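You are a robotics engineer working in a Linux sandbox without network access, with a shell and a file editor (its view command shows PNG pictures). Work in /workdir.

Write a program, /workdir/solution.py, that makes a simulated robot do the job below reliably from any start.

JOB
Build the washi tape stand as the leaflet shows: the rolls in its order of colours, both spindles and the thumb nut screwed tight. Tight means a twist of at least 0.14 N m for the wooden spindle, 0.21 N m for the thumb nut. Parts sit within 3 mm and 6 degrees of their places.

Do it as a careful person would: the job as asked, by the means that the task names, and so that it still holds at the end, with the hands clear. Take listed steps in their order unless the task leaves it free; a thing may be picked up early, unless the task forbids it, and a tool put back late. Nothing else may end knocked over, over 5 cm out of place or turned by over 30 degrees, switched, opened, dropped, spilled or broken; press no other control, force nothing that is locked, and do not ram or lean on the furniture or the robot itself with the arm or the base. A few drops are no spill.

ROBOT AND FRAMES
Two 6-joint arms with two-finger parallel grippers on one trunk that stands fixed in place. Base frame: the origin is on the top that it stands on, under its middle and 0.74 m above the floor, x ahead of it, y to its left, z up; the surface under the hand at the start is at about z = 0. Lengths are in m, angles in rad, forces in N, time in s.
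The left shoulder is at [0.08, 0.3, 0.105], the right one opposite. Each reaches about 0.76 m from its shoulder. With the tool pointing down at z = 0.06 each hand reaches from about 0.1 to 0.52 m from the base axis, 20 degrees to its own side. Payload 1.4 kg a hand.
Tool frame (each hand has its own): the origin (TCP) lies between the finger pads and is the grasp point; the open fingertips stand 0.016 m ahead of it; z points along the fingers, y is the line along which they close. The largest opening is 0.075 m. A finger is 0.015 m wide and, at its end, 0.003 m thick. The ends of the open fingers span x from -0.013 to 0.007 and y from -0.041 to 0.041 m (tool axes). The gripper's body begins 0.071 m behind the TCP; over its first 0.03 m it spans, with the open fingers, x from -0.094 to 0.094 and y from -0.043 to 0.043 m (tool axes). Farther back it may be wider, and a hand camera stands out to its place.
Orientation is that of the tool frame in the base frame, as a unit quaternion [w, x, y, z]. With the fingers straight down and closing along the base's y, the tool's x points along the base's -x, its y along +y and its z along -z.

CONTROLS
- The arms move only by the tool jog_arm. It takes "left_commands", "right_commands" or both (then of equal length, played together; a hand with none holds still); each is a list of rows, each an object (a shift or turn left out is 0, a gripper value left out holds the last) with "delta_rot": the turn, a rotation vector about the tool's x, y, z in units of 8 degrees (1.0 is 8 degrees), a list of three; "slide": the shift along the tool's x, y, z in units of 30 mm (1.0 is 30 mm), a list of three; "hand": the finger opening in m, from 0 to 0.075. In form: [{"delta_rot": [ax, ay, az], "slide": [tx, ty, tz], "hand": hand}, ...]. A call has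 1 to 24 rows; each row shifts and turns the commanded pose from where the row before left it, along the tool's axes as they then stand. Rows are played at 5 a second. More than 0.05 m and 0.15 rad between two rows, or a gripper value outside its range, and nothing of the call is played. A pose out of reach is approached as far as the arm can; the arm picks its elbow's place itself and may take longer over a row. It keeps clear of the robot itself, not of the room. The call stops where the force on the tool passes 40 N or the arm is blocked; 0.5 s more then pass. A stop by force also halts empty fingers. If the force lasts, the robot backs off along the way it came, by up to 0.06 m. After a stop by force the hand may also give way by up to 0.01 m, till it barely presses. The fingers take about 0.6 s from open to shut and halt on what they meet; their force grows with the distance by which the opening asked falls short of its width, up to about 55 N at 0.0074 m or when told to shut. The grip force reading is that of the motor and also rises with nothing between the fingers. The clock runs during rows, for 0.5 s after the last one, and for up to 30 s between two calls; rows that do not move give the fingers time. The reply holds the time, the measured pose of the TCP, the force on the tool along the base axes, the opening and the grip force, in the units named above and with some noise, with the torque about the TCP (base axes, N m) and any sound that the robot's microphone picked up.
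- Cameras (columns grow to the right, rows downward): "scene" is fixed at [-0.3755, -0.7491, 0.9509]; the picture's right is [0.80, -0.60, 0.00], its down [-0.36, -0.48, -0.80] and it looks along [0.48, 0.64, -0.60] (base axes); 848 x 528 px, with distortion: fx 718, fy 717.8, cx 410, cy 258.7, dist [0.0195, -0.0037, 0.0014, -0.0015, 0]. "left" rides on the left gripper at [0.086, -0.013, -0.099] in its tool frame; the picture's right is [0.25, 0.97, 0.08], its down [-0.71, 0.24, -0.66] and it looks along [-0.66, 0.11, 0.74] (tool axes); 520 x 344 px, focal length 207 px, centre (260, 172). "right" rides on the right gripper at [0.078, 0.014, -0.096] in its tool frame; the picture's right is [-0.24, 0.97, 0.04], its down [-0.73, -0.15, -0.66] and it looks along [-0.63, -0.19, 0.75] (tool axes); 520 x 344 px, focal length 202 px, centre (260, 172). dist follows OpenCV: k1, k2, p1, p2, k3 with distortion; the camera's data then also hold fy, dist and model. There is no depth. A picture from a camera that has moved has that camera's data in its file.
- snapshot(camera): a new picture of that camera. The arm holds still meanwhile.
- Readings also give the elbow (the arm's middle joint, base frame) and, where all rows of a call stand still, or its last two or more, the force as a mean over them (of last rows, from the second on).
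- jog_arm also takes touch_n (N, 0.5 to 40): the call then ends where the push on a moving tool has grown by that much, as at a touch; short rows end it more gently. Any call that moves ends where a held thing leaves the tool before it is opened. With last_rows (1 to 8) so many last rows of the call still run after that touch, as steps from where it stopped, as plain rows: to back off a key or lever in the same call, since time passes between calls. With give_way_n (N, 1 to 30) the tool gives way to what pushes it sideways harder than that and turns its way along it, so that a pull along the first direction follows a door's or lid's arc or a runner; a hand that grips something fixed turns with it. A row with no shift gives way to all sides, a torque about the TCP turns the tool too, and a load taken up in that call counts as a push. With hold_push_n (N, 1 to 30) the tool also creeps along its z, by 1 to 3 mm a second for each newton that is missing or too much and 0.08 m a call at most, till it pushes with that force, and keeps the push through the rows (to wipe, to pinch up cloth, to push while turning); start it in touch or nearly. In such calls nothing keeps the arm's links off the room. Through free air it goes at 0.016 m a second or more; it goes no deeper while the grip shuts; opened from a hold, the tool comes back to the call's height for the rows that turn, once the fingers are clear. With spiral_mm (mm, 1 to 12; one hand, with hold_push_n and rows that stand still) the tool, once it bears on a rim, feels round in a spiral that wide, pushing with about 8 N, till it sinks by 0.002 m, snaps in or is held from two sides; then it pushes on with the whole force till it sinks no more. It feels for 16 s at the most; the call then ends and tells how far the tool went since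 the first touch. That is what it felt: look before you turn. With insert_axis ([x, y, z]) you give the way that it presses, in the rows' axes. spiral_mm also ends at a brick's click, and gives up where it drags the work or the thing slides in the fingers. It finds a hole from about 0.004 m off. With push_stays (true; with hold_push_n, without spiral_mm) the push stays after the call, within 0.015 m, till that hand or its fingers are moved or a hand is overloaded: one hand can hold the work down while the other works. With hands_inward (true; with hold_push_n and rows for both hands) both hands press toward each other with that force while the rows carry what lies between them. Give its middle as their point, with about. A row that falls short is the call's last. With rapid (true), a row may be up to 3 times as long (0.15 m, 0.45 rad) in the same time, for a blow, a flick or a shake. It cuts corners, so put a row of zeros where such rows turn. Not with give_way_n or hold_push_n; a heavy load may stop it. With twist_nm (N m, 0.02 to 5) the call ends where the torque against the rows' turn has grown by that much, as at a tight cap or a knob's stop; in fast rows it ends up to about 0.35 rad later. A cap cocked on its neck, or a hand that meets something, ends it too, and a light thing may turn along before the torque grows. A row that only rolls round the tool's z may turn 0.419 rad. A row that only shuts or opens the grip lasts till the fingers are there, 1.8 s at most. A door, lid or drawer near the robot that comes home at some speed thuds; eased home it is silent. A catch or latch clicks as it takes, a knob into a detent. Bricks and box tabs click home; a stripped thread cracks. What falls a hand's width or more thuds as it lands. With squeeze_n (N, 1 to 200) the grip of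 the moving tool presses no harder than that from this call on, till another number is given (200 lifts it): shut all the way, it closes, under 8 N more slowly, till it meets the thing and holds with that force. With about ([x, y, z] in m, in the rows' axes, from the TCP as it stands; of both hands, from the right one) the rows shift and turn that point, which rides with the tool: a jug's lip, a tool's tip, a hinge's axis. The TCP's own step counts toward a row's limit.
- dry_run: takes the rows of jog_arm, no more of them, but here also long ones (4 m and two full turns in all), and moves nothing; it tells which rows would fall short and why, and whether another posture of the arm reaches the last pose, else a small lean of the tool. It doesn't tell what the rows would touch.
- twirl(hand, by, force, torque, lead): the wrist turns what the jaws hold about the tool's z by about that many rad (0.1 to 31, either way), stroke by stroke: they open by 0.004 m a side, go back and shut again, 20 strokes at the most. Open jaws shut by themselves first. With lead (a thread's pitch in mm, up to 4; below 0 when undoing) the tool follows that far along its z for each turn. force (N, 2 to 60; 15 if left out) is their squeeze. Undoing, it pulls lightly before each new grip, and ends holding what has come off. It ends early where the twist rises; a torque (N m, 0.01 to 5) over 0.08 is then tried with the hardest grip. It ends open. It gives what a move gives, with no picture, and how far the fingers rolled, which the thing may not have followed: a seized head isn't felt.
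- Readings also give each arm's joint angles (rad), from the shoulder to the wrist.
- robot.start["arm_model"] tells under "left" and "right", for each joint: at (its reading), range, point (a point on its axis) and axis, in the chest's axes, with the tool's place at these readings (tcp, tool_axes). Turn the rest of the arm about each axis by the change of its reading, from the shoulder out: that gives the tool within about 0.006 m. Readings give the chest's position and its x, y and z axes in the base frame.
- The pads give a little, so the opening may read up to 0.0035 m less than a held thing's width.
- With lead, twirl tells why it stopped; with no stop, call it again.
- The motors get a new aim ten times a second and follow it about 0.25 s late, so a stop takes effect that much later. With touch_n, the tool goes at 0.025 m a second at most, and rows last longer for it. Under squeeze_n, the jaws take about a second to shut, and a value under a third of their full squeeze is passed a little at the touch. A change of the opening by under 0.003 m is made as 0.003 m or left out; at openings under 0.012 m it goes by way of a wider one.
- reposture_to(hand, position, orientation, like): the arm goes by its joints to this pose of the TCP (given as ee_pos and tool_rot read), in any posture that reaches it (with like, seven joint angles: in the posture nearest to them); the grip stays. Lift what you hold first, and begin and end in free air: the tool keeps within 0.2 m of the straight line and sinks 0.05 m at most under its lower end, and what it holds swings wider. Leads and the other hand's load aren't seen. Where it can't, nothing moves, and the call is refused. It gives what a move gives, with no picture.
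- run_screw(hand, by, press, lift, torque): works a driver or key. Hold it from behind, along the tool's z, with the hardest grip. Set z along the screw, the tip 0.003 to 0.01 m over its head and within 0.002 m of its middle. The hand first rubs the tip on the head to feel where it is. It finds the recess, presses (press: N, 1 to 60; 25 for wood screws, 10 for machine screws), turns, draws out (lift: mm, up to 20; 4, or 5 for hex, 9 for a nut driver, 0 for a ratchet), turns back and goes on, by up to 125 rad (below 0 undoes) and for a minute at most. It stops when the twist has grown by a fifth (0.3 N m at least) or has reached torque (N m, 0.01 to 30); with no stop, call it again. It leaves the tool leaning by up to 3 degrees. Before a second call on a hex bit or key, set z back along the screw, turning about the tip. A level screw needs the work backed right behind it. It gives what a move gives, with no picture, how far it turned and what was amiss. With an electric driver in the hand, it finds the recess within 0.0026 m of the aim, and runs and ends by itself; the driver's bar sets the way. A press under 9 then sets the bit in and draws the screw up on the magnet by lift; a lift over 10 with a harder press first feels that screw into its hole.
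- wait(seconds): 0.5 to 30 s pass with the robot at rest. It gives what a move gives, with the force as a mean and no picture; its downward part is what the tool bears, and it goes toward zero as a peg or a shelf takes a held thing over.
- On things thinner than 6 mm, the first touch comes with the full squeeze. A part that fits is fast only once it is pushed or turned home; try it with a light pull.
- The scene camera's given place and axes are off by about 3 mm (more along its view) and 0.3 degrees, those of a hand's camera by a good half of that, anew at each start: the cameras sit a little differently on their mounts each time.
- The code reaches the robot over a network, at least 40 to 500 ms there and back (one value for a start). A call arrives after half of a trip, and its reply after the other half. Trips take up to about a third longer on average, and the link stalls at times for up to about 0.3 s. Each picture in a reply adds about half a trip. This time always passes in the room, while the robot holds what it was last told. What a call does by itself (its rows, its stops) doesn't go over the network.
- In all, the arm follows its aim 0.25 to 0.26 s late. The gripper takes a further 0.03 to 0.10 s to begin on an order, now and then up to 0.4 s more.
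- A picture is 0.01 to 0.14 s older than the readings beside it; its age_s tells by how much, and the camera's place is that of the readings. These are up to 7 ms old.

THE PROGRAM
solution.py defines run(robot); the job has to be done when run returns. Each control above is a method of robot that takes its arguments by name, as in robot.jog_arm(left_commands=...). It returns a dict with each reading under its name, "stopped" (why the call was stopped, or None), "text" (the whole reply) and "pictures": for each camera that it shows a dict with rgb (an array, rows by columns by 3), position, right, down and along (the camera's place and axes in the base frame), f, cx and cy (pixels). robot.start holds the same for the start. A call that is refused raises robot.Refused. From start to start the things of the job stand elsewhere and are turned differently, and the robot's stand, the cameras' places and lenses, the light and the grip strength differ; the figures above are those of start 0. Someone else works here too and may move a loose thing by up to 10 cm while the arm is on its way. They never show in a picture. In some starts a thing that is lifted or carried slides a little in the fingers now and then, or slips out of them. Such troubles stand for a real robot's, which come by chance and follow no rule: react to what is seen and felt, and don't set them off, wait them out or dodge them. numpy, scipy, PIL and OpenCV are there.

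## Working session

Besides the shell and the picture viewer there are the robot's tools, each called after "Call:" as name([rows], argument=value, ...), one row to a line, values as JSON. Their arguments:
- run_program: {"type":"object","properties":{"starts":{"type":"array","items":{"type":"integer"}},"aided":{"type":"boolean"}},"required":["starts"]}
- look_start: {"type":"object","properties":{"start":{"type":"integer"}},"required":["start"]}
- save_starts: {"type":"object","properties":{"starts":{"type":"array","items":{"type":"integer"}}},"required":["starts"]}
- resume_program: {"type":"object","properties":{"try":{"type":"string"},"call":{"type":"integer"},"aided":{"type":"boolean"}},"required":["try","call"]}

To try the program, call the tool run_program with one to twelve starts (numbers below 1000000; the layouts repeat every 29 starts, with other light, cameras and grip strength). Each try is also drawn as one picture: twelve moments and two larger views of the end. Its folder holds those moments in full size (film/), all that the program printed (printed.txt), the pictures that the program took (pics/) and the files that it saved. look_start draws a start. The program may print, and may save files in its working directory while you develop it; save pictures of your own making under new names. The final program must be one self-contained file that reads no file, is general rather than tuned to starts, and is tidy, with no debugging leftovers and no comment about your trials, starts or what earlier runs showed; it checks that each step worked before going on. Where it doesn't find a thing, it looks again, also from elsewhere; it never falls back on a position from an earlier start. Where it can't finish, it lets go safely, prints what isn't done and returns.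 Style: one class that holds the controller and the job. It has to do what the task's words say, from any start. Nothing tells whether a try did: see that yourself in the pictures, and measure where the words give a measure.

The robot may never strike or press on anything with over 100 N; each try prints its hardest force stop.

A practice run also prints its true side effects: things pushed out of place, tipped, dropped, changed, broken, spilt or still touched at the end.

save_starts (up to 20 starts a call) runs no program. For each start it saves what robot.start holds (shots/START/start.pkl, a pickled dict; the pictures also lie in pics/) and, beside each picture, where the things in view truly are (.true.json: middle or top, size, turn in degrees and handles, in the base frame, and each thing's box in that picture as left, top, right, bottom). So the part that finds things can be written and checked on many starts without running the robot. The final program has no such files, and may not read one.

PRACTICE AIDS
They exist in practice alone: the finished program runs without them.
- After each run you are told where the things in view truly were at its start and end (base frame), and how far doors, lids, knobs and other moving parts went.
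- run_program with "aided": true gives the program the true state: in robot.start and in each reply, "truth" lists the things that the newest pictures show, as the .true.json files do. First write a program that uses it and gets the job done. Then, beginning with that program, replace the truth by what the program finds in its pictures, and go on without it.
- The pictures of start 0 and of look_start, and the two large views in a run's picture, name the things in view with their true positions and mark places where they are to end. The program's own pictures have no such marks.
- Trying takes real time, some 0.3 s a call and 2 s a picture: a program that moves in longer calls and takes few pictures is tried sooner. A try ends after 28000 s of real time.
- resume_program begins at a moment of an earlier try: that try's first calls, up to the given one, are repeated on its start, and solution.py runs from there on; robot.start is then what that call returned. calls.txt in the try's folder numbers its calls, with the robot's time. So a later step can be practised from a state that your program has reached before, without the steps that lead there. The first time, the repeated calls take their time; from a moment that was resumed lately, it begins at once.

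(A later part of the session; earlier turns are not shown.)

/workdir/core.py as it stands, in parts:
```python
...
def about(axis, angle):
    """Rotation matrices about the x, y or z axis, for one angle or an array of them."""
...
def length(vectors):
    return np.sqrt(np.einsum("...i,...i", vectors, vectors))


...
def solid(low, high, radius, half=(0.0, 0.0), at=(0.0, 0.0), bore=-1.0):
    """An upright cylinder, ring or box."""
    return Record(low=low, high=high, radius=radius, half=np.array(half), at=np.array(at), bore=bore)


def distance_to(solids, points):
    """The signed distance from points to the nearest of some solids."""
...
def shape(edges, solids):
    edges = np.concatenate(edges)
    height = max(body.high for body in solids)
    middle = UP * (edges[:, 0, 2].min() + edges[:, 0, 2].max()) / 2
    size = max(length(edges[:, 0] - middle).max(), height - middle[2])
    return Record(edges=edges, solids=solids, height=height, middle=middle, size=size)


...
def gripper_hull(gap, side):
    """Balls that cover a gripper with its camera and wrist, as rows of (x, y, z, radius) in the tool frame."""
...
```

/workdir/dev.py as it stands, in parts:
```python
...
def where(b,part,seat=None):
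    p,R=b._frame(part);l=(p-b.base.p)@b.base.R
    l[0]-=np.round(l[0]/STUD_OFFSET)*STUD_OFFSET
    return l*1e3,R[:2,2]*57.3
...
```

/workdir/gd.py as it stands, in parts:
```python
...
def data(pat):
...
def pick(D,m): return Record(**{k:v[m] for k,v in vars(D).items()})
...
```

View /workdir/tmp/m1.png

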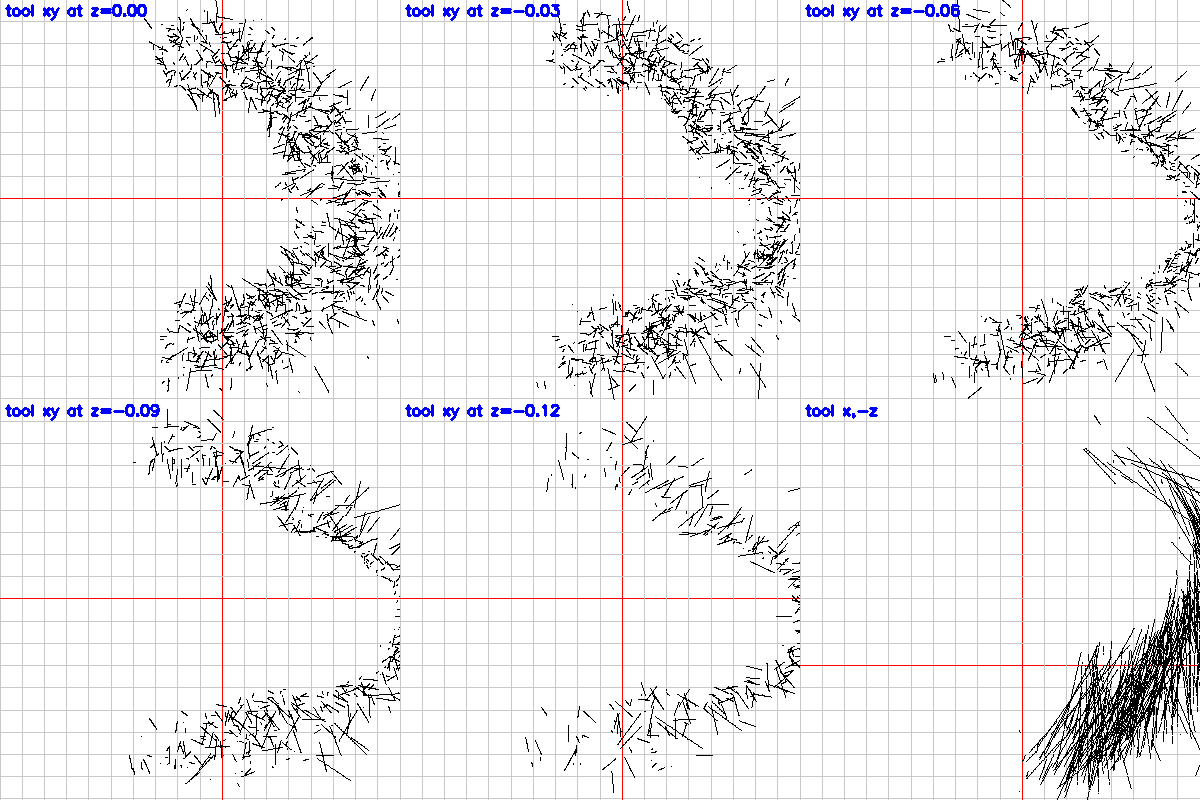

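```bash
cd /workdir && export OMP_NUM_THREADS=1 OPENBLAS_NUM_THREADS=1 && cat > gd2.py <<'E'
from gd import *
D=data('028');D=pick(D,D.own==1);N=len(D.q)
H=np.array([gripper_hull(g,s) for g,s in zip(D.gap,D.side)]);W=D.p[:,None]+H[...,:3]@D.R.transpose(0,2,1)-D.o[:,None]
T=about('z',-D.side*D.q[:,0]);L=W@T;grp=np.r_[[0]*3,[1]*6,[2]*72,[3]*(H.shape[1]-81)]
U=(L-[.02,0,.105])@about('y',D.q[:,1])
def dist(x):
    x=x/1e3
    d=[distance_to([solid(-.1,x[0],0)],W)-x[1],distance_to([solid(-.1,x[2],0,(x[3],x[4]))],W)-x[5],
       length(np.stack([U[...,0]-x[6],np.maximum(np.abs(U[...,1])-x[7],0),np.minimum(U[...,2]-x[8],0)],-1))-x[9],
       length(np.stack([L[...,0]-x[13],np.maximum(np.abs(L[...,1])-x[14],0),L[...,2]-x[15]],-1))-x[16]]
    return np.array(d)-H[...,3]-np.r_[x[10:13],0][grp]
def res(x):
    d=dist(x).min((0,2))*1e3;return np.r_[np.where(D.hit,d,np.minimum(d,0)),.05*(x-x0)]
x0=np.array([70,55,12,40,108,15,0,10,0,45,0,0,0,20,10,105,50.])
s=least_squares(res,x0,loss='soft_l1',f_scale=2,diff_step=None,max_nfev=14,x_scale=5)
d=dist(s.x);r=s.fun[:N];print(s.x.round(1),np.percentile(r[D.hit],[1,5,25,50,75,95,99]))
wb=d.min(2).argmin(0);wg=grp[d.min(0).argmin(1)]
for i in range(4):
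    for g in range(4):
        m=(wb==i)&(wg==g)&D.hit
        if m.sum(): print(['foot','plate','upper','shoulder'][i],['wrist','cam','body','finger'][g],m.sum(),r[m].mean().round(1),r[m].std().round(1),[r[m&(D.gap==v)].mean().round(1) for v in (.075,.042)],[r[m&(D.side==v)].mean().round(1) for v in (1,-1)])
E
time python3 gd2.py 2>&1 | sed 's/np.float64//g' | grep -v Warn
```

```text
  if m.sum(): print(['foot','plate','upper','shoulder'][i],['wrist','cam','body','finger'][g],m.sum(),r[m].mean().round(1),r[m].std().round(1),[r[m&(D.gap==v)].mean().round(1) for v in (.075,.042)],[r[m&(D.side==v)].mean().round(1) for v in (1,-1)])
  ret = ret.dtype.type(ret / rcount)
[ 69.9  39.3  87.   77.4 141.3 -41.4  25.3  34.    0.   -4.7 -12.2 -10.4   2.4  -4.3 -20.9  97.3  69.9] [-10.03  -6.93  -2.73   0.43   3.85   8.94  13.16]
foot finger 5 -0.4 4.9 [(1.1), (-6.3)] [(3.2), (-5.8)]
plate cam 20 3.7 6.2 [(4.6), (2.3)] [(5.0), (2.1)]
plate body 9 -2.3 1.7 [(-0.7), (-2.5)] [(-1.6), (-3.7)]
plate finger 355 0.7 4.4 [(0.4), (1.0)] [(0.3), (1.1)]
upper cam 95 1.8 4.6 [(1.9), (1.6)] [(0.9), (2.8)]
upper finger 1 6.5 0.0 [(6.5), (nan)] [(6.5), (nan)]
shoulder wrist 5 1.7 3.4 [(4.6), (-0.2)] [(1.0), (4.3)]
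shoulder cam 257 0.5 5.5 [(0.7), (0.3)] [(0.3), (0.6)]
shoulder body 104 0.5 4.5 [(2.4), (0.1)] [(0.4), (0.6)]
shoulder finger 387 0.3 4.9 [(1.1), (-1.1)] [(1.0), (-0.3)]
real	0m25.084s
user	0m22.466s
sys	0m1.835s
```

```bash
cd /workdir && wc -l src/*.py && cat src/a_head.py src/b_ctrl.py
```

```text
  316 src/a_head.py
  299 src/b_ctrl.py
  254 src/c_see.py
  133 src/d_find.py
  191 src/e_move.py
  140 src/f_survey.py
  113 src/g_carry.py
  283 src/h_mount.py
 1729 total
"""Builds the washi tape stand of the leaflet.

The parts are found by fitting their outlines to the pictures. One Kalman filter holds the parts' poses together with
the errors of the arms' readings and of the cameras' mounts, so that every picture also calibrates the robot.
All poses are in the table frame: the base frame, shifted so that the table top is z = 0.
"""
from contextlib import contextmanager, suppress
from types import SimpleNamespace as Record

import cv2
import numpy as np
from scipy.spatial.transform import Rotation

# The kit, in metres.
PLATE_HALF = (0.080, 0.035)
PLATE_TOP = 0.018
LABEL_HALF = 0.030
ROD_TOP = 0.1015
STUD_TOP = 0.027
STUD_OFFSET = 0.048
SPINDLE_RADIUS = 0.014
SPINDLE_SHOULDER = 0.064
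SPINDLE_LENGTH = 0.073
TUBE_RADIUS = 0.007
TUBE_LENGTH = 0.0645
ROLL_RADIUS = 0.022
ROLL_HEIGHT = 0.015
CORE_RADIUS = 0.0165
BAR_HALF = (0.065, 0.014)
BAR_HEIGHT = 0.010
NUT_RADIUS = 0.0136
NUT_HEIGHT = 0.014
THREAD_PITCH = 0.0008
THREAD_LENGTH = 0.006
SPINDLE_TWIST = 0.14
NUT_TWIST = 0.21

# The leaflet's rolls from the bottom up, as (left, right) for someone who faces the label on the base.
ROLL_LAYERS = (("red", "teal"), ("orange", "blue"), ("yellow", "purple"), ("green", "pink"))
# The height over which a hand is clear of all that may stand on the table.
ABOVE_ALL = ROD_TOP + 0.015
# Hues in degrees, in a picture that is balanced so that the table is grey.
HUES = {"red": 5, "orange": 26, "yellow": 52, "green": 124, "teal": 182, "blue": 227, "purple": 273, "pink": 338,
        "wood": 35, "brass": 43}

# The part of the table that is mapped, and how near the leaflets behind the kit are taken to stand until they are seen.
CELL = 0.004
TABLE = np.mgrid[-0.04:0.68:CELL, -0.36:0.68:CELL, 0:1][..., 0].transpose(1, 2, 0)
NEAREST_WALL = 0.41
CLUTTER_HEIGHT = 0.04

GAMMA = 1.6
# The shares of a part's outline that have to lie on edges for it to count as seen, and below which it counts as missed.
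MATCH, MISMATCH = 0.6, 0.45

UP = np.array([0.0, 0.0, 1.0])
TOOL_DOWN = np.diag([-1.0, 1.0, -1.0])
FINGERTIP = 0.016
FULL_OPENING = 0.075
# The point between the pads, in the tool frame, that is put on a part's axis.
PINCH = np.array([-0.001, 0.0, 0.009])
# For each kind of part: its width in the jaws, how high up it is pinched, and how hard (N).
GRIPS = {"spindle": Record(width=0.028, height=0.050, squeeze=40), "tube": Record(width=0.014, height=0.040, squeeze=40),
         "roll": Record(width=0.044, height=0.0100, squeeze=20), "bar": Record(width=0.028, height=0.0085, squeeze=40),
         "nut": Record(width=0.0275, height=0.0100, squeeze=40)}
# The angles between the tool and a part's axis that a grasp may have, and the turns about that axis.
TILTS = np.radians([way * tilt for tilt in (0, 7, 14, 21, 28, 35, 45, 52, 60, 70, 80, 90, 100, 115) for way in (1, -1)][1:])
TURN_STEP = np.pi / 12
# By how much each joint trails its aim through friction, and the play of the first joint (rad).
JOINT_LAG = np.array([0.004, 0.008, 0.01, 0.009, 0.007, 0.007])
SHOULDER_PLAY = 0.002
# With its elbow bent by less than this (rad), an arm cannot make fine moves.
LEAST_BEND = 0.55
# About how far the robot keeps its hands from its own body.
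BODY_MARGIN = 0.02

# An arm's share of the filter state, and the spread of each entry before anything has been seen.
OFFSET, STAND, MOUNT, FLEX, SLACK = slice(0, 6), slice(6, 12), slice(12, 18), slice(18, 24), slice(24, 30)
ARM_SPREAD = np.array([0.02, 0.02, 0.03, 0.05, 0.05, 0.08] + [0.01] * 3 + [0.015] * 3 + [0.002] * 3 + [0.004] * 3
                      + [1e-6, 0.001, 0.002, 0.006, 0.006, 0.008] + [0.001, 0.0007, 0.0007, 0.0015, 0.0015, 0.0015])
SCENE_SPREAD = np.array([0.004, 0.004, 0.008, 0.006, 0.006, 0.006])


def spin(vector):
    """The rotation matrix of a rotation vector."""
    return Rotation.from_rotvec(np.array(vector, float)).as_matrix()


def rotation_vector(matrix):
    return Rotation.from_matrix(matrix).as_rotvec()


def about(axis, angle):
    """Rotation matrices about the x, y or z axis, for one angle or an array of them."""
    k = "xyz".index(axis)
    i, j = (k + 1) % 3, (k + 2) % 3
    matrix = np.zeros(np.shape(angle) + (3, 3))
    matrix[..., k, k] = 1
    matrix[..., i, i] = matrix[..., j, j] = np.cos(angle)
    matrix[..., j, i] = np.sin(angle)
    matrix[..., i, j] = -np.sin(angle)
    return matrix


def length(vectors):
    return np.sqrt(np.einsum("...i,...i", vectors, vectors))


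def unit(vectors):
    return vectors / (length(vectors)[..., None] + 1e-12)


def wrap(angle):
    return (angle + np.pi) % (2 * np.pi) - np.pi


def heading(vector):
    return np.arctan2(vector[..., 1], vector[..., 0])


def twists(origin, axes, point):
    """How `point` shifts and turns as a frame at `origin` shifts along and turns about its `axes` (6 x 6)."""
    return np.block([[axes, np.cross(axes.T, point - origin).T], [np.zeros((3, 3)), axes]])


def sweep(profile, half=(0.0, 0.0), at=0.0, marked=()):
    """Edge samples of the surface that a (radius, height) profile sweeps round an upright axis or a rectangle.

    A row holds the point, its stretch of the edge, the normals of the two faces that meet there, and the way in which
    it gets darker across the edge. That last is set only at the `marked` corners of the profile, which show even
    where they are no part of the silhouette.
    """
    centres, angles = [], []
    corners = np.array([[1, 1], [-1, 1], [-1, -1], [1, -1], [1, 1]]) * half
    for k in range(4):
        for angle in np.linspace(0, np.pi / 2, 3 if half[0] else 12, endpoint=False):
            centres.append(corners[k])
            angles.append(k * np.pi / 2 + angle)
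        for share in np.linspace(0, 1, int(length(corners[k + 1] - corners[k]) / 0.003), endpoint=False):
            centres.append(corners[k] + share * (corners[k + 1] - corners[k]))
            angles.append((k + 1) * np.pi / 2)
    centres = np.c_[centres, np.zeros(len(angles))] + [at, 0, 0]
    radial = np.c_[np.cos(angles), np.sin(angles), np.zeros(len(angles))]
    profile = np.array(profile, float)
    slopes = unit(np.diff(profile, axis=0))
    rings = [centres + r * radial + z * UP for r, z in profile]
    faces = [dz * radial - dr * UP for dr, dz in slopes]
    rows = []
    for i in range(1, len(profile) - 1):
        stretch = (np.roll(rings[i], -1, 0) - np.roll(rings[i], 1, 0)) / 2
        wall = faces[i] if abs(slopes[i, 1]) > abs(slopes[i - 1, 1]) else faces[i - 1]
        rows.append(np.stack([rings[i], stretch, faces[i - 1], faces[i], unit(wall * [1, 1, 0]) * (i in marked)], 1))
    for i, face in enumerate(faces):
        count = int(np.ceil((profile[i + 1, 1] - profile[i, 1]) / 0.003)) if slopes[i, 1] > 0.1 else 0
        sides = unit(face + np.roll(face, 1, 0)), unit(face + np.roll(face, -1, 0))
        for k in range(count):
            stretch = (rings[i + 1] - rings[i]) / count
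            rows.append(np.stack([rings[i] + (k + 0.5) * stretch, stretch, *sides, 0 * face], 1))
    return np.concatenate(rows)


def hole(radius, height, at=0.0):
    """The rim of a hole in a top face."""
    return sweep([(radius + 0.001, height), (radius, height), (0, height - 0.0001)], at=at, marked=[1])


def border(radius, height):
    """The circle in a top face at which a part's colour ends. It is marked twice over, and counts as silhouette."""
    return hole(radius, height) * np.c_[[1, 1, 1, 1, 2]]


def solid(low, high, radius, half=(0.0, 0.0), at=(0.0, 0.0), bore=-1.0):
    """An upright cylinder, ring or box."""
    return Record(low=low, high=high, radius=radius, half=np.array(half), at=np.array(at), bore=bore)


def distance_to(solids, points):
    """The signed distance from points to the nearest of some solids."""
    nearest = np.full(points.shape[:-1], np.inf)
    for body in solids:
        beyond = np.abs(points[..., :2] - body.at) - body.half
        out = length(np.maximum(beyond, 0)) + np.minimum(np.maximum(beyond[..., 0], beyond[..., 1]), 0)
        side = np.maximum(out - body.radius, body.bore - out)
        end = np.maximum(body.low - points[..., 2], points[..., 2] - body.high)
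        inside = np.minimum(np.maximum(side, end), 0)
        nearest = np.minimum(nearest, np.hypot(np.maximum(side, 0), np.maximum(end, 0)) + inside)
    return nearest


def shape(edges, solids):
    edges = np.concatenate(edges)
    height = max(body.high for body in solids)
    middle = UP * (edges[:, 0, 2].min() + edges[:, 0, 2].max()) / 2
    size = max(length(edges[:, 0] - middle).max(), height - middle[2])
    return Record(edges=edges, solids=solids, height=height, middle=middle, size=size)


def drum(radius, top, bottom=0.0, half=(0.0, 0.0), marked=(2,)):
    return sweep([(radius - 0.001, bottom), (radius, bottom), (radius, top), (radius - 0.001, top)], half, marked=marked)


def plate():
    """The edges of the base, without those that the pale label on one of its sides may blur."""
    edges = drum(0, PLATE_TOP - 0.0003, 0.0033, np.subtract(PLATE_HALF, 0.0003), marked=())
    return edges[(np.abs(edges[:, 0, 0]) > LABEL_HALF + 0.002) | (edges[:, 0, 2] > 0.01)]


# Each part has its origin in the middle of its underside, as it sits in the finished stand.
SHAPES = {
    "base": shape([plate()],
                  [solid(0.003, PLATE_TOP, 0, PLATE_HALF), solid(0, ROD_TOP, 0.003),
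                   solid(0, STUD_TOP, 0.003, at=(STUD_OFFSET, 0)), solid(0, STUD_TOP, 0.003, at=(-STUD_OFFSET, 0))]),
    "spindle": shape([sweep([(0.0035, 0.001), (0.0035, 0), (SPINDLE_RADIUS, 0), (SPINDLE_RADIUS, 0.060),
                             (0.011, SPINDLE_SHOULDER), (0.0035, SPINDLE_SHOULDER), (0.0035, 0.0715),
                             (0.002, SPINDLE_LENGTH), (0, SPINDLE_LENGTH)], marked=[1])],
                     [solid(0, 0.060, SPINDLE_RADIUS), solid(0, SPINDLE_SHOULDER, 0.011),
                      solid(0, SPINDLE_LENGTH, 0.0035)]),
    "tube": shape([drum(TUBE_RADIUS, TUBE_LENGTH), hole(0.003, TUBE_LENGTH)], [solid(0, TUBE_LENGTH, TUBE_RADIUS)]),
    "roll": shape([drum(ROLL_RADIUS, ROLL_HEIGHT, marked=()), border(CORE_RADIUS, ROLL_HEIGHT)],
                  [solid(0, ROLL_HEIGHT, ROLL_RADIUS, bore=0.015)]),
    "bar": shape([drum(0, BAR_HEIGHT, half=BAR_HALF), hole(0.003, BAR_HEIGHT),
                  hole(0.0043, BAR_HEIGHT, STUD_OFFSET), hole(0.0043, BAR_HEIGHT, -STUD_OFFSET)],
                 [solid(0, BAR_HEIGHT, 0, BAR_HALF)]),
    "nut": shape([drum(NUT_RADIUS, NUT_HEIGHT, 0.004), hole(0.0029, NUT_HEIGHT)], [solid(0, NUT_HEIGHT, NUT_RADIUS)]),
}


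def seat(x, z, entry, play, clear=0.0, twist=0.0):
    """A part's place in the base's frame.

    The part goes on over a top at the height `entry`, for which it has to be lined up to within `play`. Below `clear`
    nothing can catch it any more. If it is screwed on, it is tight at `twist`.
    """
    return Record(x=x, z=z, entry=entry, play=play, clear=clear, twist=twist)


def finger_section(z):
    """A finger's thickness and how far it flares toward the tool's -x, at a place along the tool's z."""
    thickness = np.interp(z, [-0.045, -0.0075, FINGERTIP], [0.0255, 0.008, 0.003])
    flare = np.interp(z, [-0.055, -0.04, -0.02, 0, FINGERTIP], [0.09, 0.055, 0.03, 0.014, 0.005])
    return thickness, flare


def inside_gripper(points, gap, margin):
    """Whether points in the tool frame lie in the fingers or in the gripper's body."""
    x, y, z = points[..., 0], np.abs(points[..., 1]), points[..., 2]
    thickness, flare = finger_section(z)
    finger = (z < FINGERTIP + margin) & (y > gap / 2 - margin) & (y < gap / 2 + thickness + margin)
    body = (z < -0.057 + margin) & (y < 0.045 + margin)
    return (finger | body) & (x < 0.007 + margin) & (x > -flare - margin)


def gripper_hull(gap, side):
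    """Balls that cover a gripper with its camera and wrist, as rows of (x, y, z, radius) in the tool frame."""
    balls = [(-0.044, 0, z, 0.05) for z in (-0.12, -0.16, -0.2)]
    balls += [(0.084 + u, -0.014 * side + y, -0.104 + u, 0.02) for u in (-0.03, -0.01, 0.01) for y in (-0.012, 0.012)]
    balls += [(x, y, -0.064, 0.009) for x in np.linspace(-0.088, 0.004, 9) for y in np.linspace(-0.039, 0.039, 8)]
    for z in (FINGERTIP, 0.008, 0, -0.009, -0.018, -0.027, -0.036, -0.045, -0.054):
        thickness, flare = min(0.003 + 0.37 * (FINGERTIP - z), 0.026), 0.005 + 1.22 * (FINGERTIP - z)
        across = gap / 2 + np.linspace(0, thickness, 2 + (thickness > 0.012))
        balls += [(x, y, z, 0.04 * (FINGERTIP - z)) for x in np.linspace(-flare, 0.006, int(flare / 0.009) + 2)
                  for y in np.r_[across, -across]]
    return np.array(balls)


def project(view, points):
    """The pixels (column, row) at which a view shows points."""
    local = (points - view.p) @ view.R
    flat = local[..., :2] / np.maximum(local[..., 2:], 1e-3)
    if view.dist is not None:
        k1, k2, p1, p2, k3 = view.dist
        x, y = flat[..., 0], flat[..., 1]
        r2 = np.minimum(x * x + y * y, 2.0)
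        gain = 1 + r2 * (k1 + r2 * (k2 + r2 * k3))
        flat = np.stack([x * gain + 2 * p1 * x * y + p2 * (r2 + 2 * x * x),
                         y * gain + p1 * (r2 + 2 * y * y) + 2 * p2 * x * y], -1)
    return flat * view.focal + view.centre


def cast(view, pixels, height):
    """Where the rays through pixels meet a level plane."""
    flat = (pixels - view.centre) / view.focal
    for _ in range(1 if view.dist is None else 3):
        rays = np.concatenate([flat, np.ones_like(flat[..., :1])], -1) @ view.R.T
        flat = flat + (pixels - project(view, view.p + rays)) / view.focal
    return view.p + rays * (height - view.p[2]) / np.minimum(rays[..., 2:], -0.02)


def pixel_motion(view, points, origin):
    """How the pixels of points move as their body shifts, and turns about `origin` (n x 2 x 6)."""
    local = (points - view.p) @ view.R
    depth = np.maximum(local[:, 2], 1e-3)[:, None, None]
    shift = (view.R.T[:2] - local[:, :2, None] / depth * view.R.T[2]) * view.focal[:, None] / depth
    return np.concatenate([shift, np.cross((points - origin)[:, None], shift)], -1)


def in_frame(view, pixels, margin=3):
    return ((pixels > margin) & (pixels < np.array(view.image.shape[1::-1]) - 1 - margin)).all(-1)


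def sample(image, pixels):
    """An image's values at a two-dimensional array of pixels."""
    return cv2.remap(image, np.clip(pixels, -9, 9999).astype(np.float32), None, cv2.INTER_LINEAR,
                     borderMode=cv2.BORDER_REPLICATE)


def chroma(colours):
    """Colours as complex numbers whose angle is the hue; grey is zero."""
    return colours @ np.exp(2j * np.pi / 3 * np.arange(3)).astype(np.complex64)


def hue_error(tints, colour):
    """How many degrees the hues of some chroma values lie from a named colour."""
    return np.abs(np.degrees(np.angle(tints * np.exp(-1j * np.radians(HUES[colour])))))
< truncated lines 325-350 >
... = 0
        self.false_alarms = set()
        self.errors = np.zeros(self.scene_slot.stop)
        self.covariance = np.zeros((self.parts[-1].slot.stop,) * 2)
        self._doubt_calibration()
        self.table_colour = {}
        self.fixtures = [solid(0, 0.07, 0.055), solid(0, 0.115, 0.038), solid(0, 0.2, 0.037, at=(-0.02, 0)),
                         solid(0, 0.6, 0.05, at=(-0.07, 0))]
        for arm in self.arms.values():
            self.fixtures += [solid(0, 0.14, 0.04, at=arm.origin[:2]), solid(0, 0.012, 0, (0.04, 0.108), arm.origin[:2])]
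        self.floor = ABOVE_ALL
        self.wall = np.full(TABLE.shape[1], NEAREST_WALL)
        self.bare = np.zeros(TABLE.shape[:2], bool)
        self.random = np.random.default_rng(0)
        self._read(robot.start)
        self.cameras = {name: self._describe_camera(arm) for name, arm in self.arms.items()}

    def _make_arm(self, name, index):
        """An arm's geometry, taken from the robot's model, and its changing state."""
        model = self.robot.start["arm_model"][name]
        joints = [0, 1, 3, 4, 5, 6]
        chest = np.array(self.robot.start["chest position"])
        q, points = np.array(model["at"])[joints], np.array(model["point"])[joints] + chest
        side = 1 if name == "left" else -1
        links = np.diff(points, axis=0) @ about("z", -side * q[0])
        pitch = q[1] + q[2] + q[3]
        arm = Record(name=name, side=side, limits=np.array(model["range"])[joints],
                     origin=np.array([*points[0, :2], points[1, 2]]), shoulder=links[0, 0], upper=length(links[1]),
                     fore=length(links[2]), crook=q[1] + q[2] - np.arctan2(links[2, 0], links[2, 2]),
                     wrist=links[3] @ [np.sin(pitch), 0, np.cos(pitch)], tool=np.zeros(3),
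                     slot=slice(index * len(ARM_SPREAD), (index + 1) * len(ARM_SPREAD)),
                     q=q, aim=None, moves=np.zeros(6), lag=JOINT_LAG, play=0.0, gap=FULL_OPENING, twist=0.0, held=None)
        wrist, axes = self._forward(arm, q)[:2]
        arm.tool = (model["tcp"] + chest - wrist) @ axes
        return arm

    def _make_part(self, name, kind, colour, place):
        """A part's pose (p, R) is given in the frame of its carrier: an arm, the base, or None for the table."""
        first = self.scene_slot.stop + 6 * len(self.parts)
        part = Record(name=name, kind=kind, colour=colour, shape=SHAPES[kind], slot=slice(first, first + 6),
                      seat=place, p=None, R=np.eye(3), carrier=None, misses=0)
        self.parts.append(part)
        return part

    # ---------------------------------------------------------------- kinematics

    @staticmethod
    def _forward(arm, q):
        """The tool's pose as the robot reads it, and each joint's point and axis, for joint angles q."""
        turret = about("z", -arm.side * q[..., 0])
        points = [arm.origin + 0 * turret[..., 0], arm.origin + arm.shoulder * turret[..., 0]]
        pitch = q[..., 1] + q[..., 2] + q[..., 3]
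        for link, angle in ((arm.upper, q[..., 1]), (arm.fore, q[..., 1] + q[..., 2] - arm.crook), (arm.wrist, pitch)):
            points.append(points[-1] + link * (turret @ about("y", angle))[..., 2])
        pitched = turret @ about("y", pitch - np.pi)
        leaned = pitched @ about("x", arm.side * (q[..., 4] - np.pi / 2))
        R = leaned @ about("z", arm.side * q[..., 5]) @ TOOL_DOWN
        axes = [-arm.side * turret[..., 2], *[turret[..., 1]] * 3, arm.side * pitched[..., 0], arm.side * leaned[..., 2]]
        return points[-1] + R @ arm.tool, R, np.stack(points + points[-1:], -2), np.stack(axes, -2)

    @staticmethod
    def _inverse(arm, p, R):
        """The joint angles for a tool pose as the robot reads it. Out of reach, the elbow is beyond its range."""
        wrist = p - R @ arm.tool - arm.origin
        azimuth = heading(wrist)
        local = about("z", -azimuth) @ R @ TOOL_DOWN
        pitch = np.pi + np.arctan2(local[..., 0, 2], local[..., 2, 2])
        lean = np.arcsin(np.clip(-local[..., 1, 2], -1, 1))
        roll = np.arctan2(local[..., 1, 0], local[..., 1, 1])
        out = length(wrist[..., :2]) - arm.shoulder - arm.wrist * np.sin(pitch)
        up = wrist[..., 2] - arm.wrist * np.cos(pitch)
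        bend = np.arccos(np.clip((out ** 2 + up ** 2 - arm.upper ** 2 - arm.fore ** 2) / (2 * arm.upper * arm.fore),
                                 -1, 1))
        shoulder = np.arctan2(out, up) - np.arctan2(arm.fore * np.sin(bend), arm.upper + arm.fore * np.cos(bend))
        elbow = np.where(bend > 0.05, bend + arm.crook, -1.0)
        return np.stack([-arm.side * azimuth, shoulder, elbow, pitch - shoulder - elbow,
                         np.pi / 2 + arm.side * lean, arm.side * roll], -1)

    @staticmethod
    def _leeway(arm, q):
        """How far joint angles are from the nearest end of a range; negative beyond it."""
        return np.minimum(q - arm.limits[:, 0], arm.limits[:, 1] - q).min(-1)

    def _gravity_load(self, arm, q):
        """Roughly the torque with which the arm's own weight bends each joint."""
        p, R, points, axes = self._forward(arm, q)
        links = (points[..., 1:4, :] + points[..., 2:5, :]) / 2
        centres = np.concatenate([links, points[..., 5:, :], (p + R @ [-0.045, 0, -0.09])[..., None, :]], -2)
        weights = 9.81 * np.triu(np.tile([1.5, 1.0, 0.5, 0.4, 0.7], (6, 1)), -1)
        levers = weights @ centres - weights.sum(1)[:, None] * points
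        return axes[..., 1] * levers[..., 0] - axes[..., 0] * levers[..., 1]

    def _joint_errors(self, arm, q):
        errors = self.errors[arm.slot]
        return errors[OFFSET] + errors[SLACK] + errors[FLEX] * self._gravity_load(arm, q) + np.eye(6)[0] * arm.play

    def _true_arm(self, arm, q):
        """Like _forward, but where the arm truly is when its joints read q."""
        p, R, points, axes = self._forward(arm, q + self._joint_errors(arm, q))
        stand = self.errors[arm.slot][STAND]
        turn = spin(stand[3:])
        shift = arm.origin + stand[:3] - turn @ arm.origin
        return p @ turn.T + shift, turn @ R, points @ turn.T + shift, axes @ turn.T

    def _tool(self, arm):
        return self._true_arm(arm, arm.q)[:2]

    def _joints_for(self, arm, p, R):
        """What the joints have to read for the tool to be truly at a pose."""
        stand = self.errors[arm.slot][STAND]
        turn = spin(stand[3:])
        q = self._inverse(arm, (p - arm.origin - stand[:3]) @ turn + arm.origin, turn.T @ R)
        return q - self._joint_errors(arm, q - self._joint_errors(arm, q))

    # ---------------------------------------------------------------- the filter

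    def _doubt_calibration(self):
        spread = np.concatenate([ARM_SPREAD, ARM_SPREAD, SCENE_SPREAD])
        self._set_doubt(slice(0, len(spread)), np.diag(spread ** 2))

    def _set_doubt(self, slot, covariance):
        self.covariance[slot] = 0
        self.covariance[:, slot] = 0
        self.covariance[slot, slot] = covariance

    def _add_doubt(self, part, spread):
        self.covariance[part.slot, part.slot] += np.diag(np.square(spread))

    def _is_arm(self, carrier):
        return carrier is self.left or carrier is self.right

    def _frame(self, carrier):
        """The pose of an arm's tool, of a part, or of the table (None)."""
        if carrier is None:
            return np.zeros(3), np.eye(3)
        if self._is_arm(carrier):
            return self._tool(carrier)
        p, R = self._frame(carrier.carrier)
        return p + R @ carrier.p, R @ carrier.R

    def _frame_motion(self, carrier, point):
        """How a point that is fixed in a carrier's frame shifts and turns with the filter's state."""
        if carrier is None:
            return np.zeros((6, len(self.covariance)))
        if not self._is_arm(carrier):
            motion = self._frame_motion(carrier.carrier, point)
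            motion[:, carrier.slot] = twists(self._frame(carrier)[0], self._frame(carrier.carrier)[1], point)
            return motion
        points, axes = self._true_arm(carrier, carrier.q)[2:]
        joints = np.vstack([np.cross(axes, point - points).T, axes.T])
        motion = self._frame_motion(None, point)
        own = motion[:, carrier.slot]
        own[:, OFFSET] = own[:, SLACK] = joints
        own[:, FLEX] = joints * self._gravity_load(carrier, carrier.q)
        own[:, STAND] = twists(carrier.origin, np.eye(3), point)
        return motion

    def _relative_motion(self, view, part, point):
        """How a point of a part (or of the table) moves against a view's camera with the filter's state."""
        motion = self._frame_motion(part, point) - self._frame_motion(view.arm, point)
        own = motion[:, view.arm.slot][:, MOUNT] if view.arm else motion[:, self.scene_slot]
        own -= twists(view.p, view.R, point)
        return motion

    def _place_camera(self, view):
        error = self.errors[view.arm.slot][MOUNT] if view.arm else self.errors[self.scene_slot]
        p, R = self._frame(view.arm)
        view.p = p + R @ (view.mount_p + view.mount_R @ error[:3])
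        view.R = R @ view.mount_R @ spin(error[3:])

    def _learn(self, motion, information, pull):
        """The Kalman update for a measurement of `motion @ state`, given in information form."""
        cross = self.covariance @ motion.T
        gain = cross @ np.linalg.inv(np.eye(len(motion)) + information @ motion @ cross)
        change = gain @ pull
        self.covariance -= gain @ information @ cross.T
        self.covariance = (self.covariance + self.covariance.T) / 2
        self.errors += change[:len(self.errors)]
        for part in self._known_parts():
            part.p = part.p + change[part.slot][:3]
            part.R = spin(change[part.slot][3:]) @ part.R

    def _loosen(self, arm, travel):
        """The slack in the joints is forgotten as the arm moves on."""
        slot = slice(arm.slot.start + SLACK.start, arm.slot.stop)
        kept = np.exp(-travel / 0.05)
        self.errors[slot] *= kept
        self.covariance[slot] *= kept
        self.covariance[:, slot] *= kept
        self.covariance[slot, slot] += np.diag((1 - kept ** 2) * ARM_SPREAD[SLACK] ** 2)

    def _known_parts(self):
        return [part for part in self.parts if part.p is not None and (part.carrier is not self.base or self.base.p is not None)]

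    def _hand_over(self, part, carrier):
        """Let a part ride with another carrier from now on, at the place where it is."""
        p, R = self._frame(part)
        origin, axes = self._frame(carrier)
        change = np.eye(len(self.covariance))
        change[part.slot] = twists(p, axes, p).T @ (self._frame_motion(part, p) - self._frame_motion(carrier, p))
        self.covariance = change @ self.covariance @ change.T
        part.p, part.R, part.carrier = (p - origin) @ axes, axes.T @ R, carrier

    @staticmethod
    def _resting_doubt(kind, R, shift, turn):
        """The covariance of a part that rests on the table; a round part's turn about its own axis is left out."""
        round_upright = kind not in ("base", "bar") and abs(R[2, 2]) > 0.7
        return np.diag(np.square([shift, shift, 0.0002, 0.002, 0.002, 0.002 if round_upright else turn]))

    def _rest(self, part, p, R, shift=0.02, turn=0.1):
        """Take a part to rest on the table near a pose."""
        part.p, part.R, part.carrier = p, R, None
        self._set_doubt(part.slot, self._resting_doubt(part.kind, R, shift, turn))

    def _seat(self, part, height):
        """Take a part to be on the axis of its seat, at about a height."""
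        part.p, part.R, part.carrier = np.array([part.seat.x, 0, height]), np.eye(3), self.base
        self._set_doubt(part.slot, np.diag(np.square([part.seat.play, part.seat.play, 0.001, 0.005, 0.005, 0.005])))

    # ---------------------------------------------------------------- the controls

    def _read(self, reply):
        for name, arm in self.arms.items():
            w, x, y, z = reply[f"{name}_tool_rot"]
            q = self._inverse(arm, np.array(reply[f"{name}_ee_pos"]), Rotation.from_quat([x, y, z, w]).as_matrix())
            self._loosen(arm, np.abs(q - arm.q).max())
            arm.play = np.clip(arm.play + arm.q[0] - q[0], -SHOULDER_PLAY, SHOULDER_PLAY)
            arm.q, arm.gap = q, reply[f"{name}_finger_gap"]
            arm.twist = reply[f"{name}_moment"][2]
            arm.force = np.array(reply[f"{name}_wrist_force"]) #D
        return reply

    def _jog(self, arm, rows, **options):
        """Play rows on one arm, and tell whether it shied from the robot's body. A stop raises a RuntimeError."""
        shied = False
        for first in range(0, len(rows), 24):
            reply = self._read(self.robot.jog_arm(**{f"{arm.name}_commands": rows[first:first + 24]}, **options))
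            if reply["stopped"]:
                arm.aim, arm.moves = None, np.zeros(6)
                raise RuntimeError(f"the {arm.name} arm was stopped: {reply['stopped']}")
            shied |= "would meet" in reply["text"]
        return shied

    def _rows(self, arm, postures):
        p, R = self._forward(arm, np.array(postures))[:2]
        return [{"slide": ((p[k + 1] - p[k]) @ R[k] / 0.03).tolist(),
                 "delta_rot": (rotation_vector(R[k].T @ R[k + 1]) / np.radians(8)).tolist()} for k in range(len(p) - 1)]

    def _follow(self, arm, path, opening=None, pace=0.045, free=True, **options):
        """Go through joint angles, aiming beyond each by as much as the joints' friction will hold them back.

        The rows are steps from the last aim, which is kept track of. Moves through `free` air refine it and the friction.
        """
        last = arm.q
        aims = [arm.q if arm.aim is None else arm.aim]
        for q in path:
            sense = np.sign(q - last) * (np.abs(q - last) > 0.0008)
            aim = np.clip(q + sense * arm.lag, *arm.limits.T)
            p, R = self._forward(arm, np.linspace(aims[-1], aim, 9))[:2]
            turn = length(rotation_vector(R[1:] @ R[:-1].transpose(0, 2, 1))).max()
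            count = int(8 * max(length(np.diff(p, axis=0)).max() / pace, turn / (0.3 if options.get('rapid') else 0.14))) + 1
            aims.extend(np.linspace(aims[-1], aim, count + 1)[1:])
            last = q
        rows = self._rows(arm, aims)
        if opening is not None:
            rows[0]["hand"] = float(opening)
        if self._jog(arm, rows, **options) and length(np.subtract(*self._forward(arm, np.array([arm.q, last]))[0])) > 0.005:
            arm.aim, arm.moves = None, np.zeros(6)
            raise RuntimeError(f"the {arm.name} arm would meet the robot's body")
        arm.aim = aims[-1]
        if free:
            miss = np.clip(arm.q - last, -0.03, 0.03) * np.abs(sense)
            arm.moves += np.abs(sense)
            arm.aim = arm.aim + miss * np.maximum(1 / (arm.moves + 0.5), 0.2)
            arm.lag = np.clip(arm.lag - 0.06 * sense * miss * (arm.moves > 2), 0.4 * JOINT_LAG, 2 * JOINT_LAG)
```

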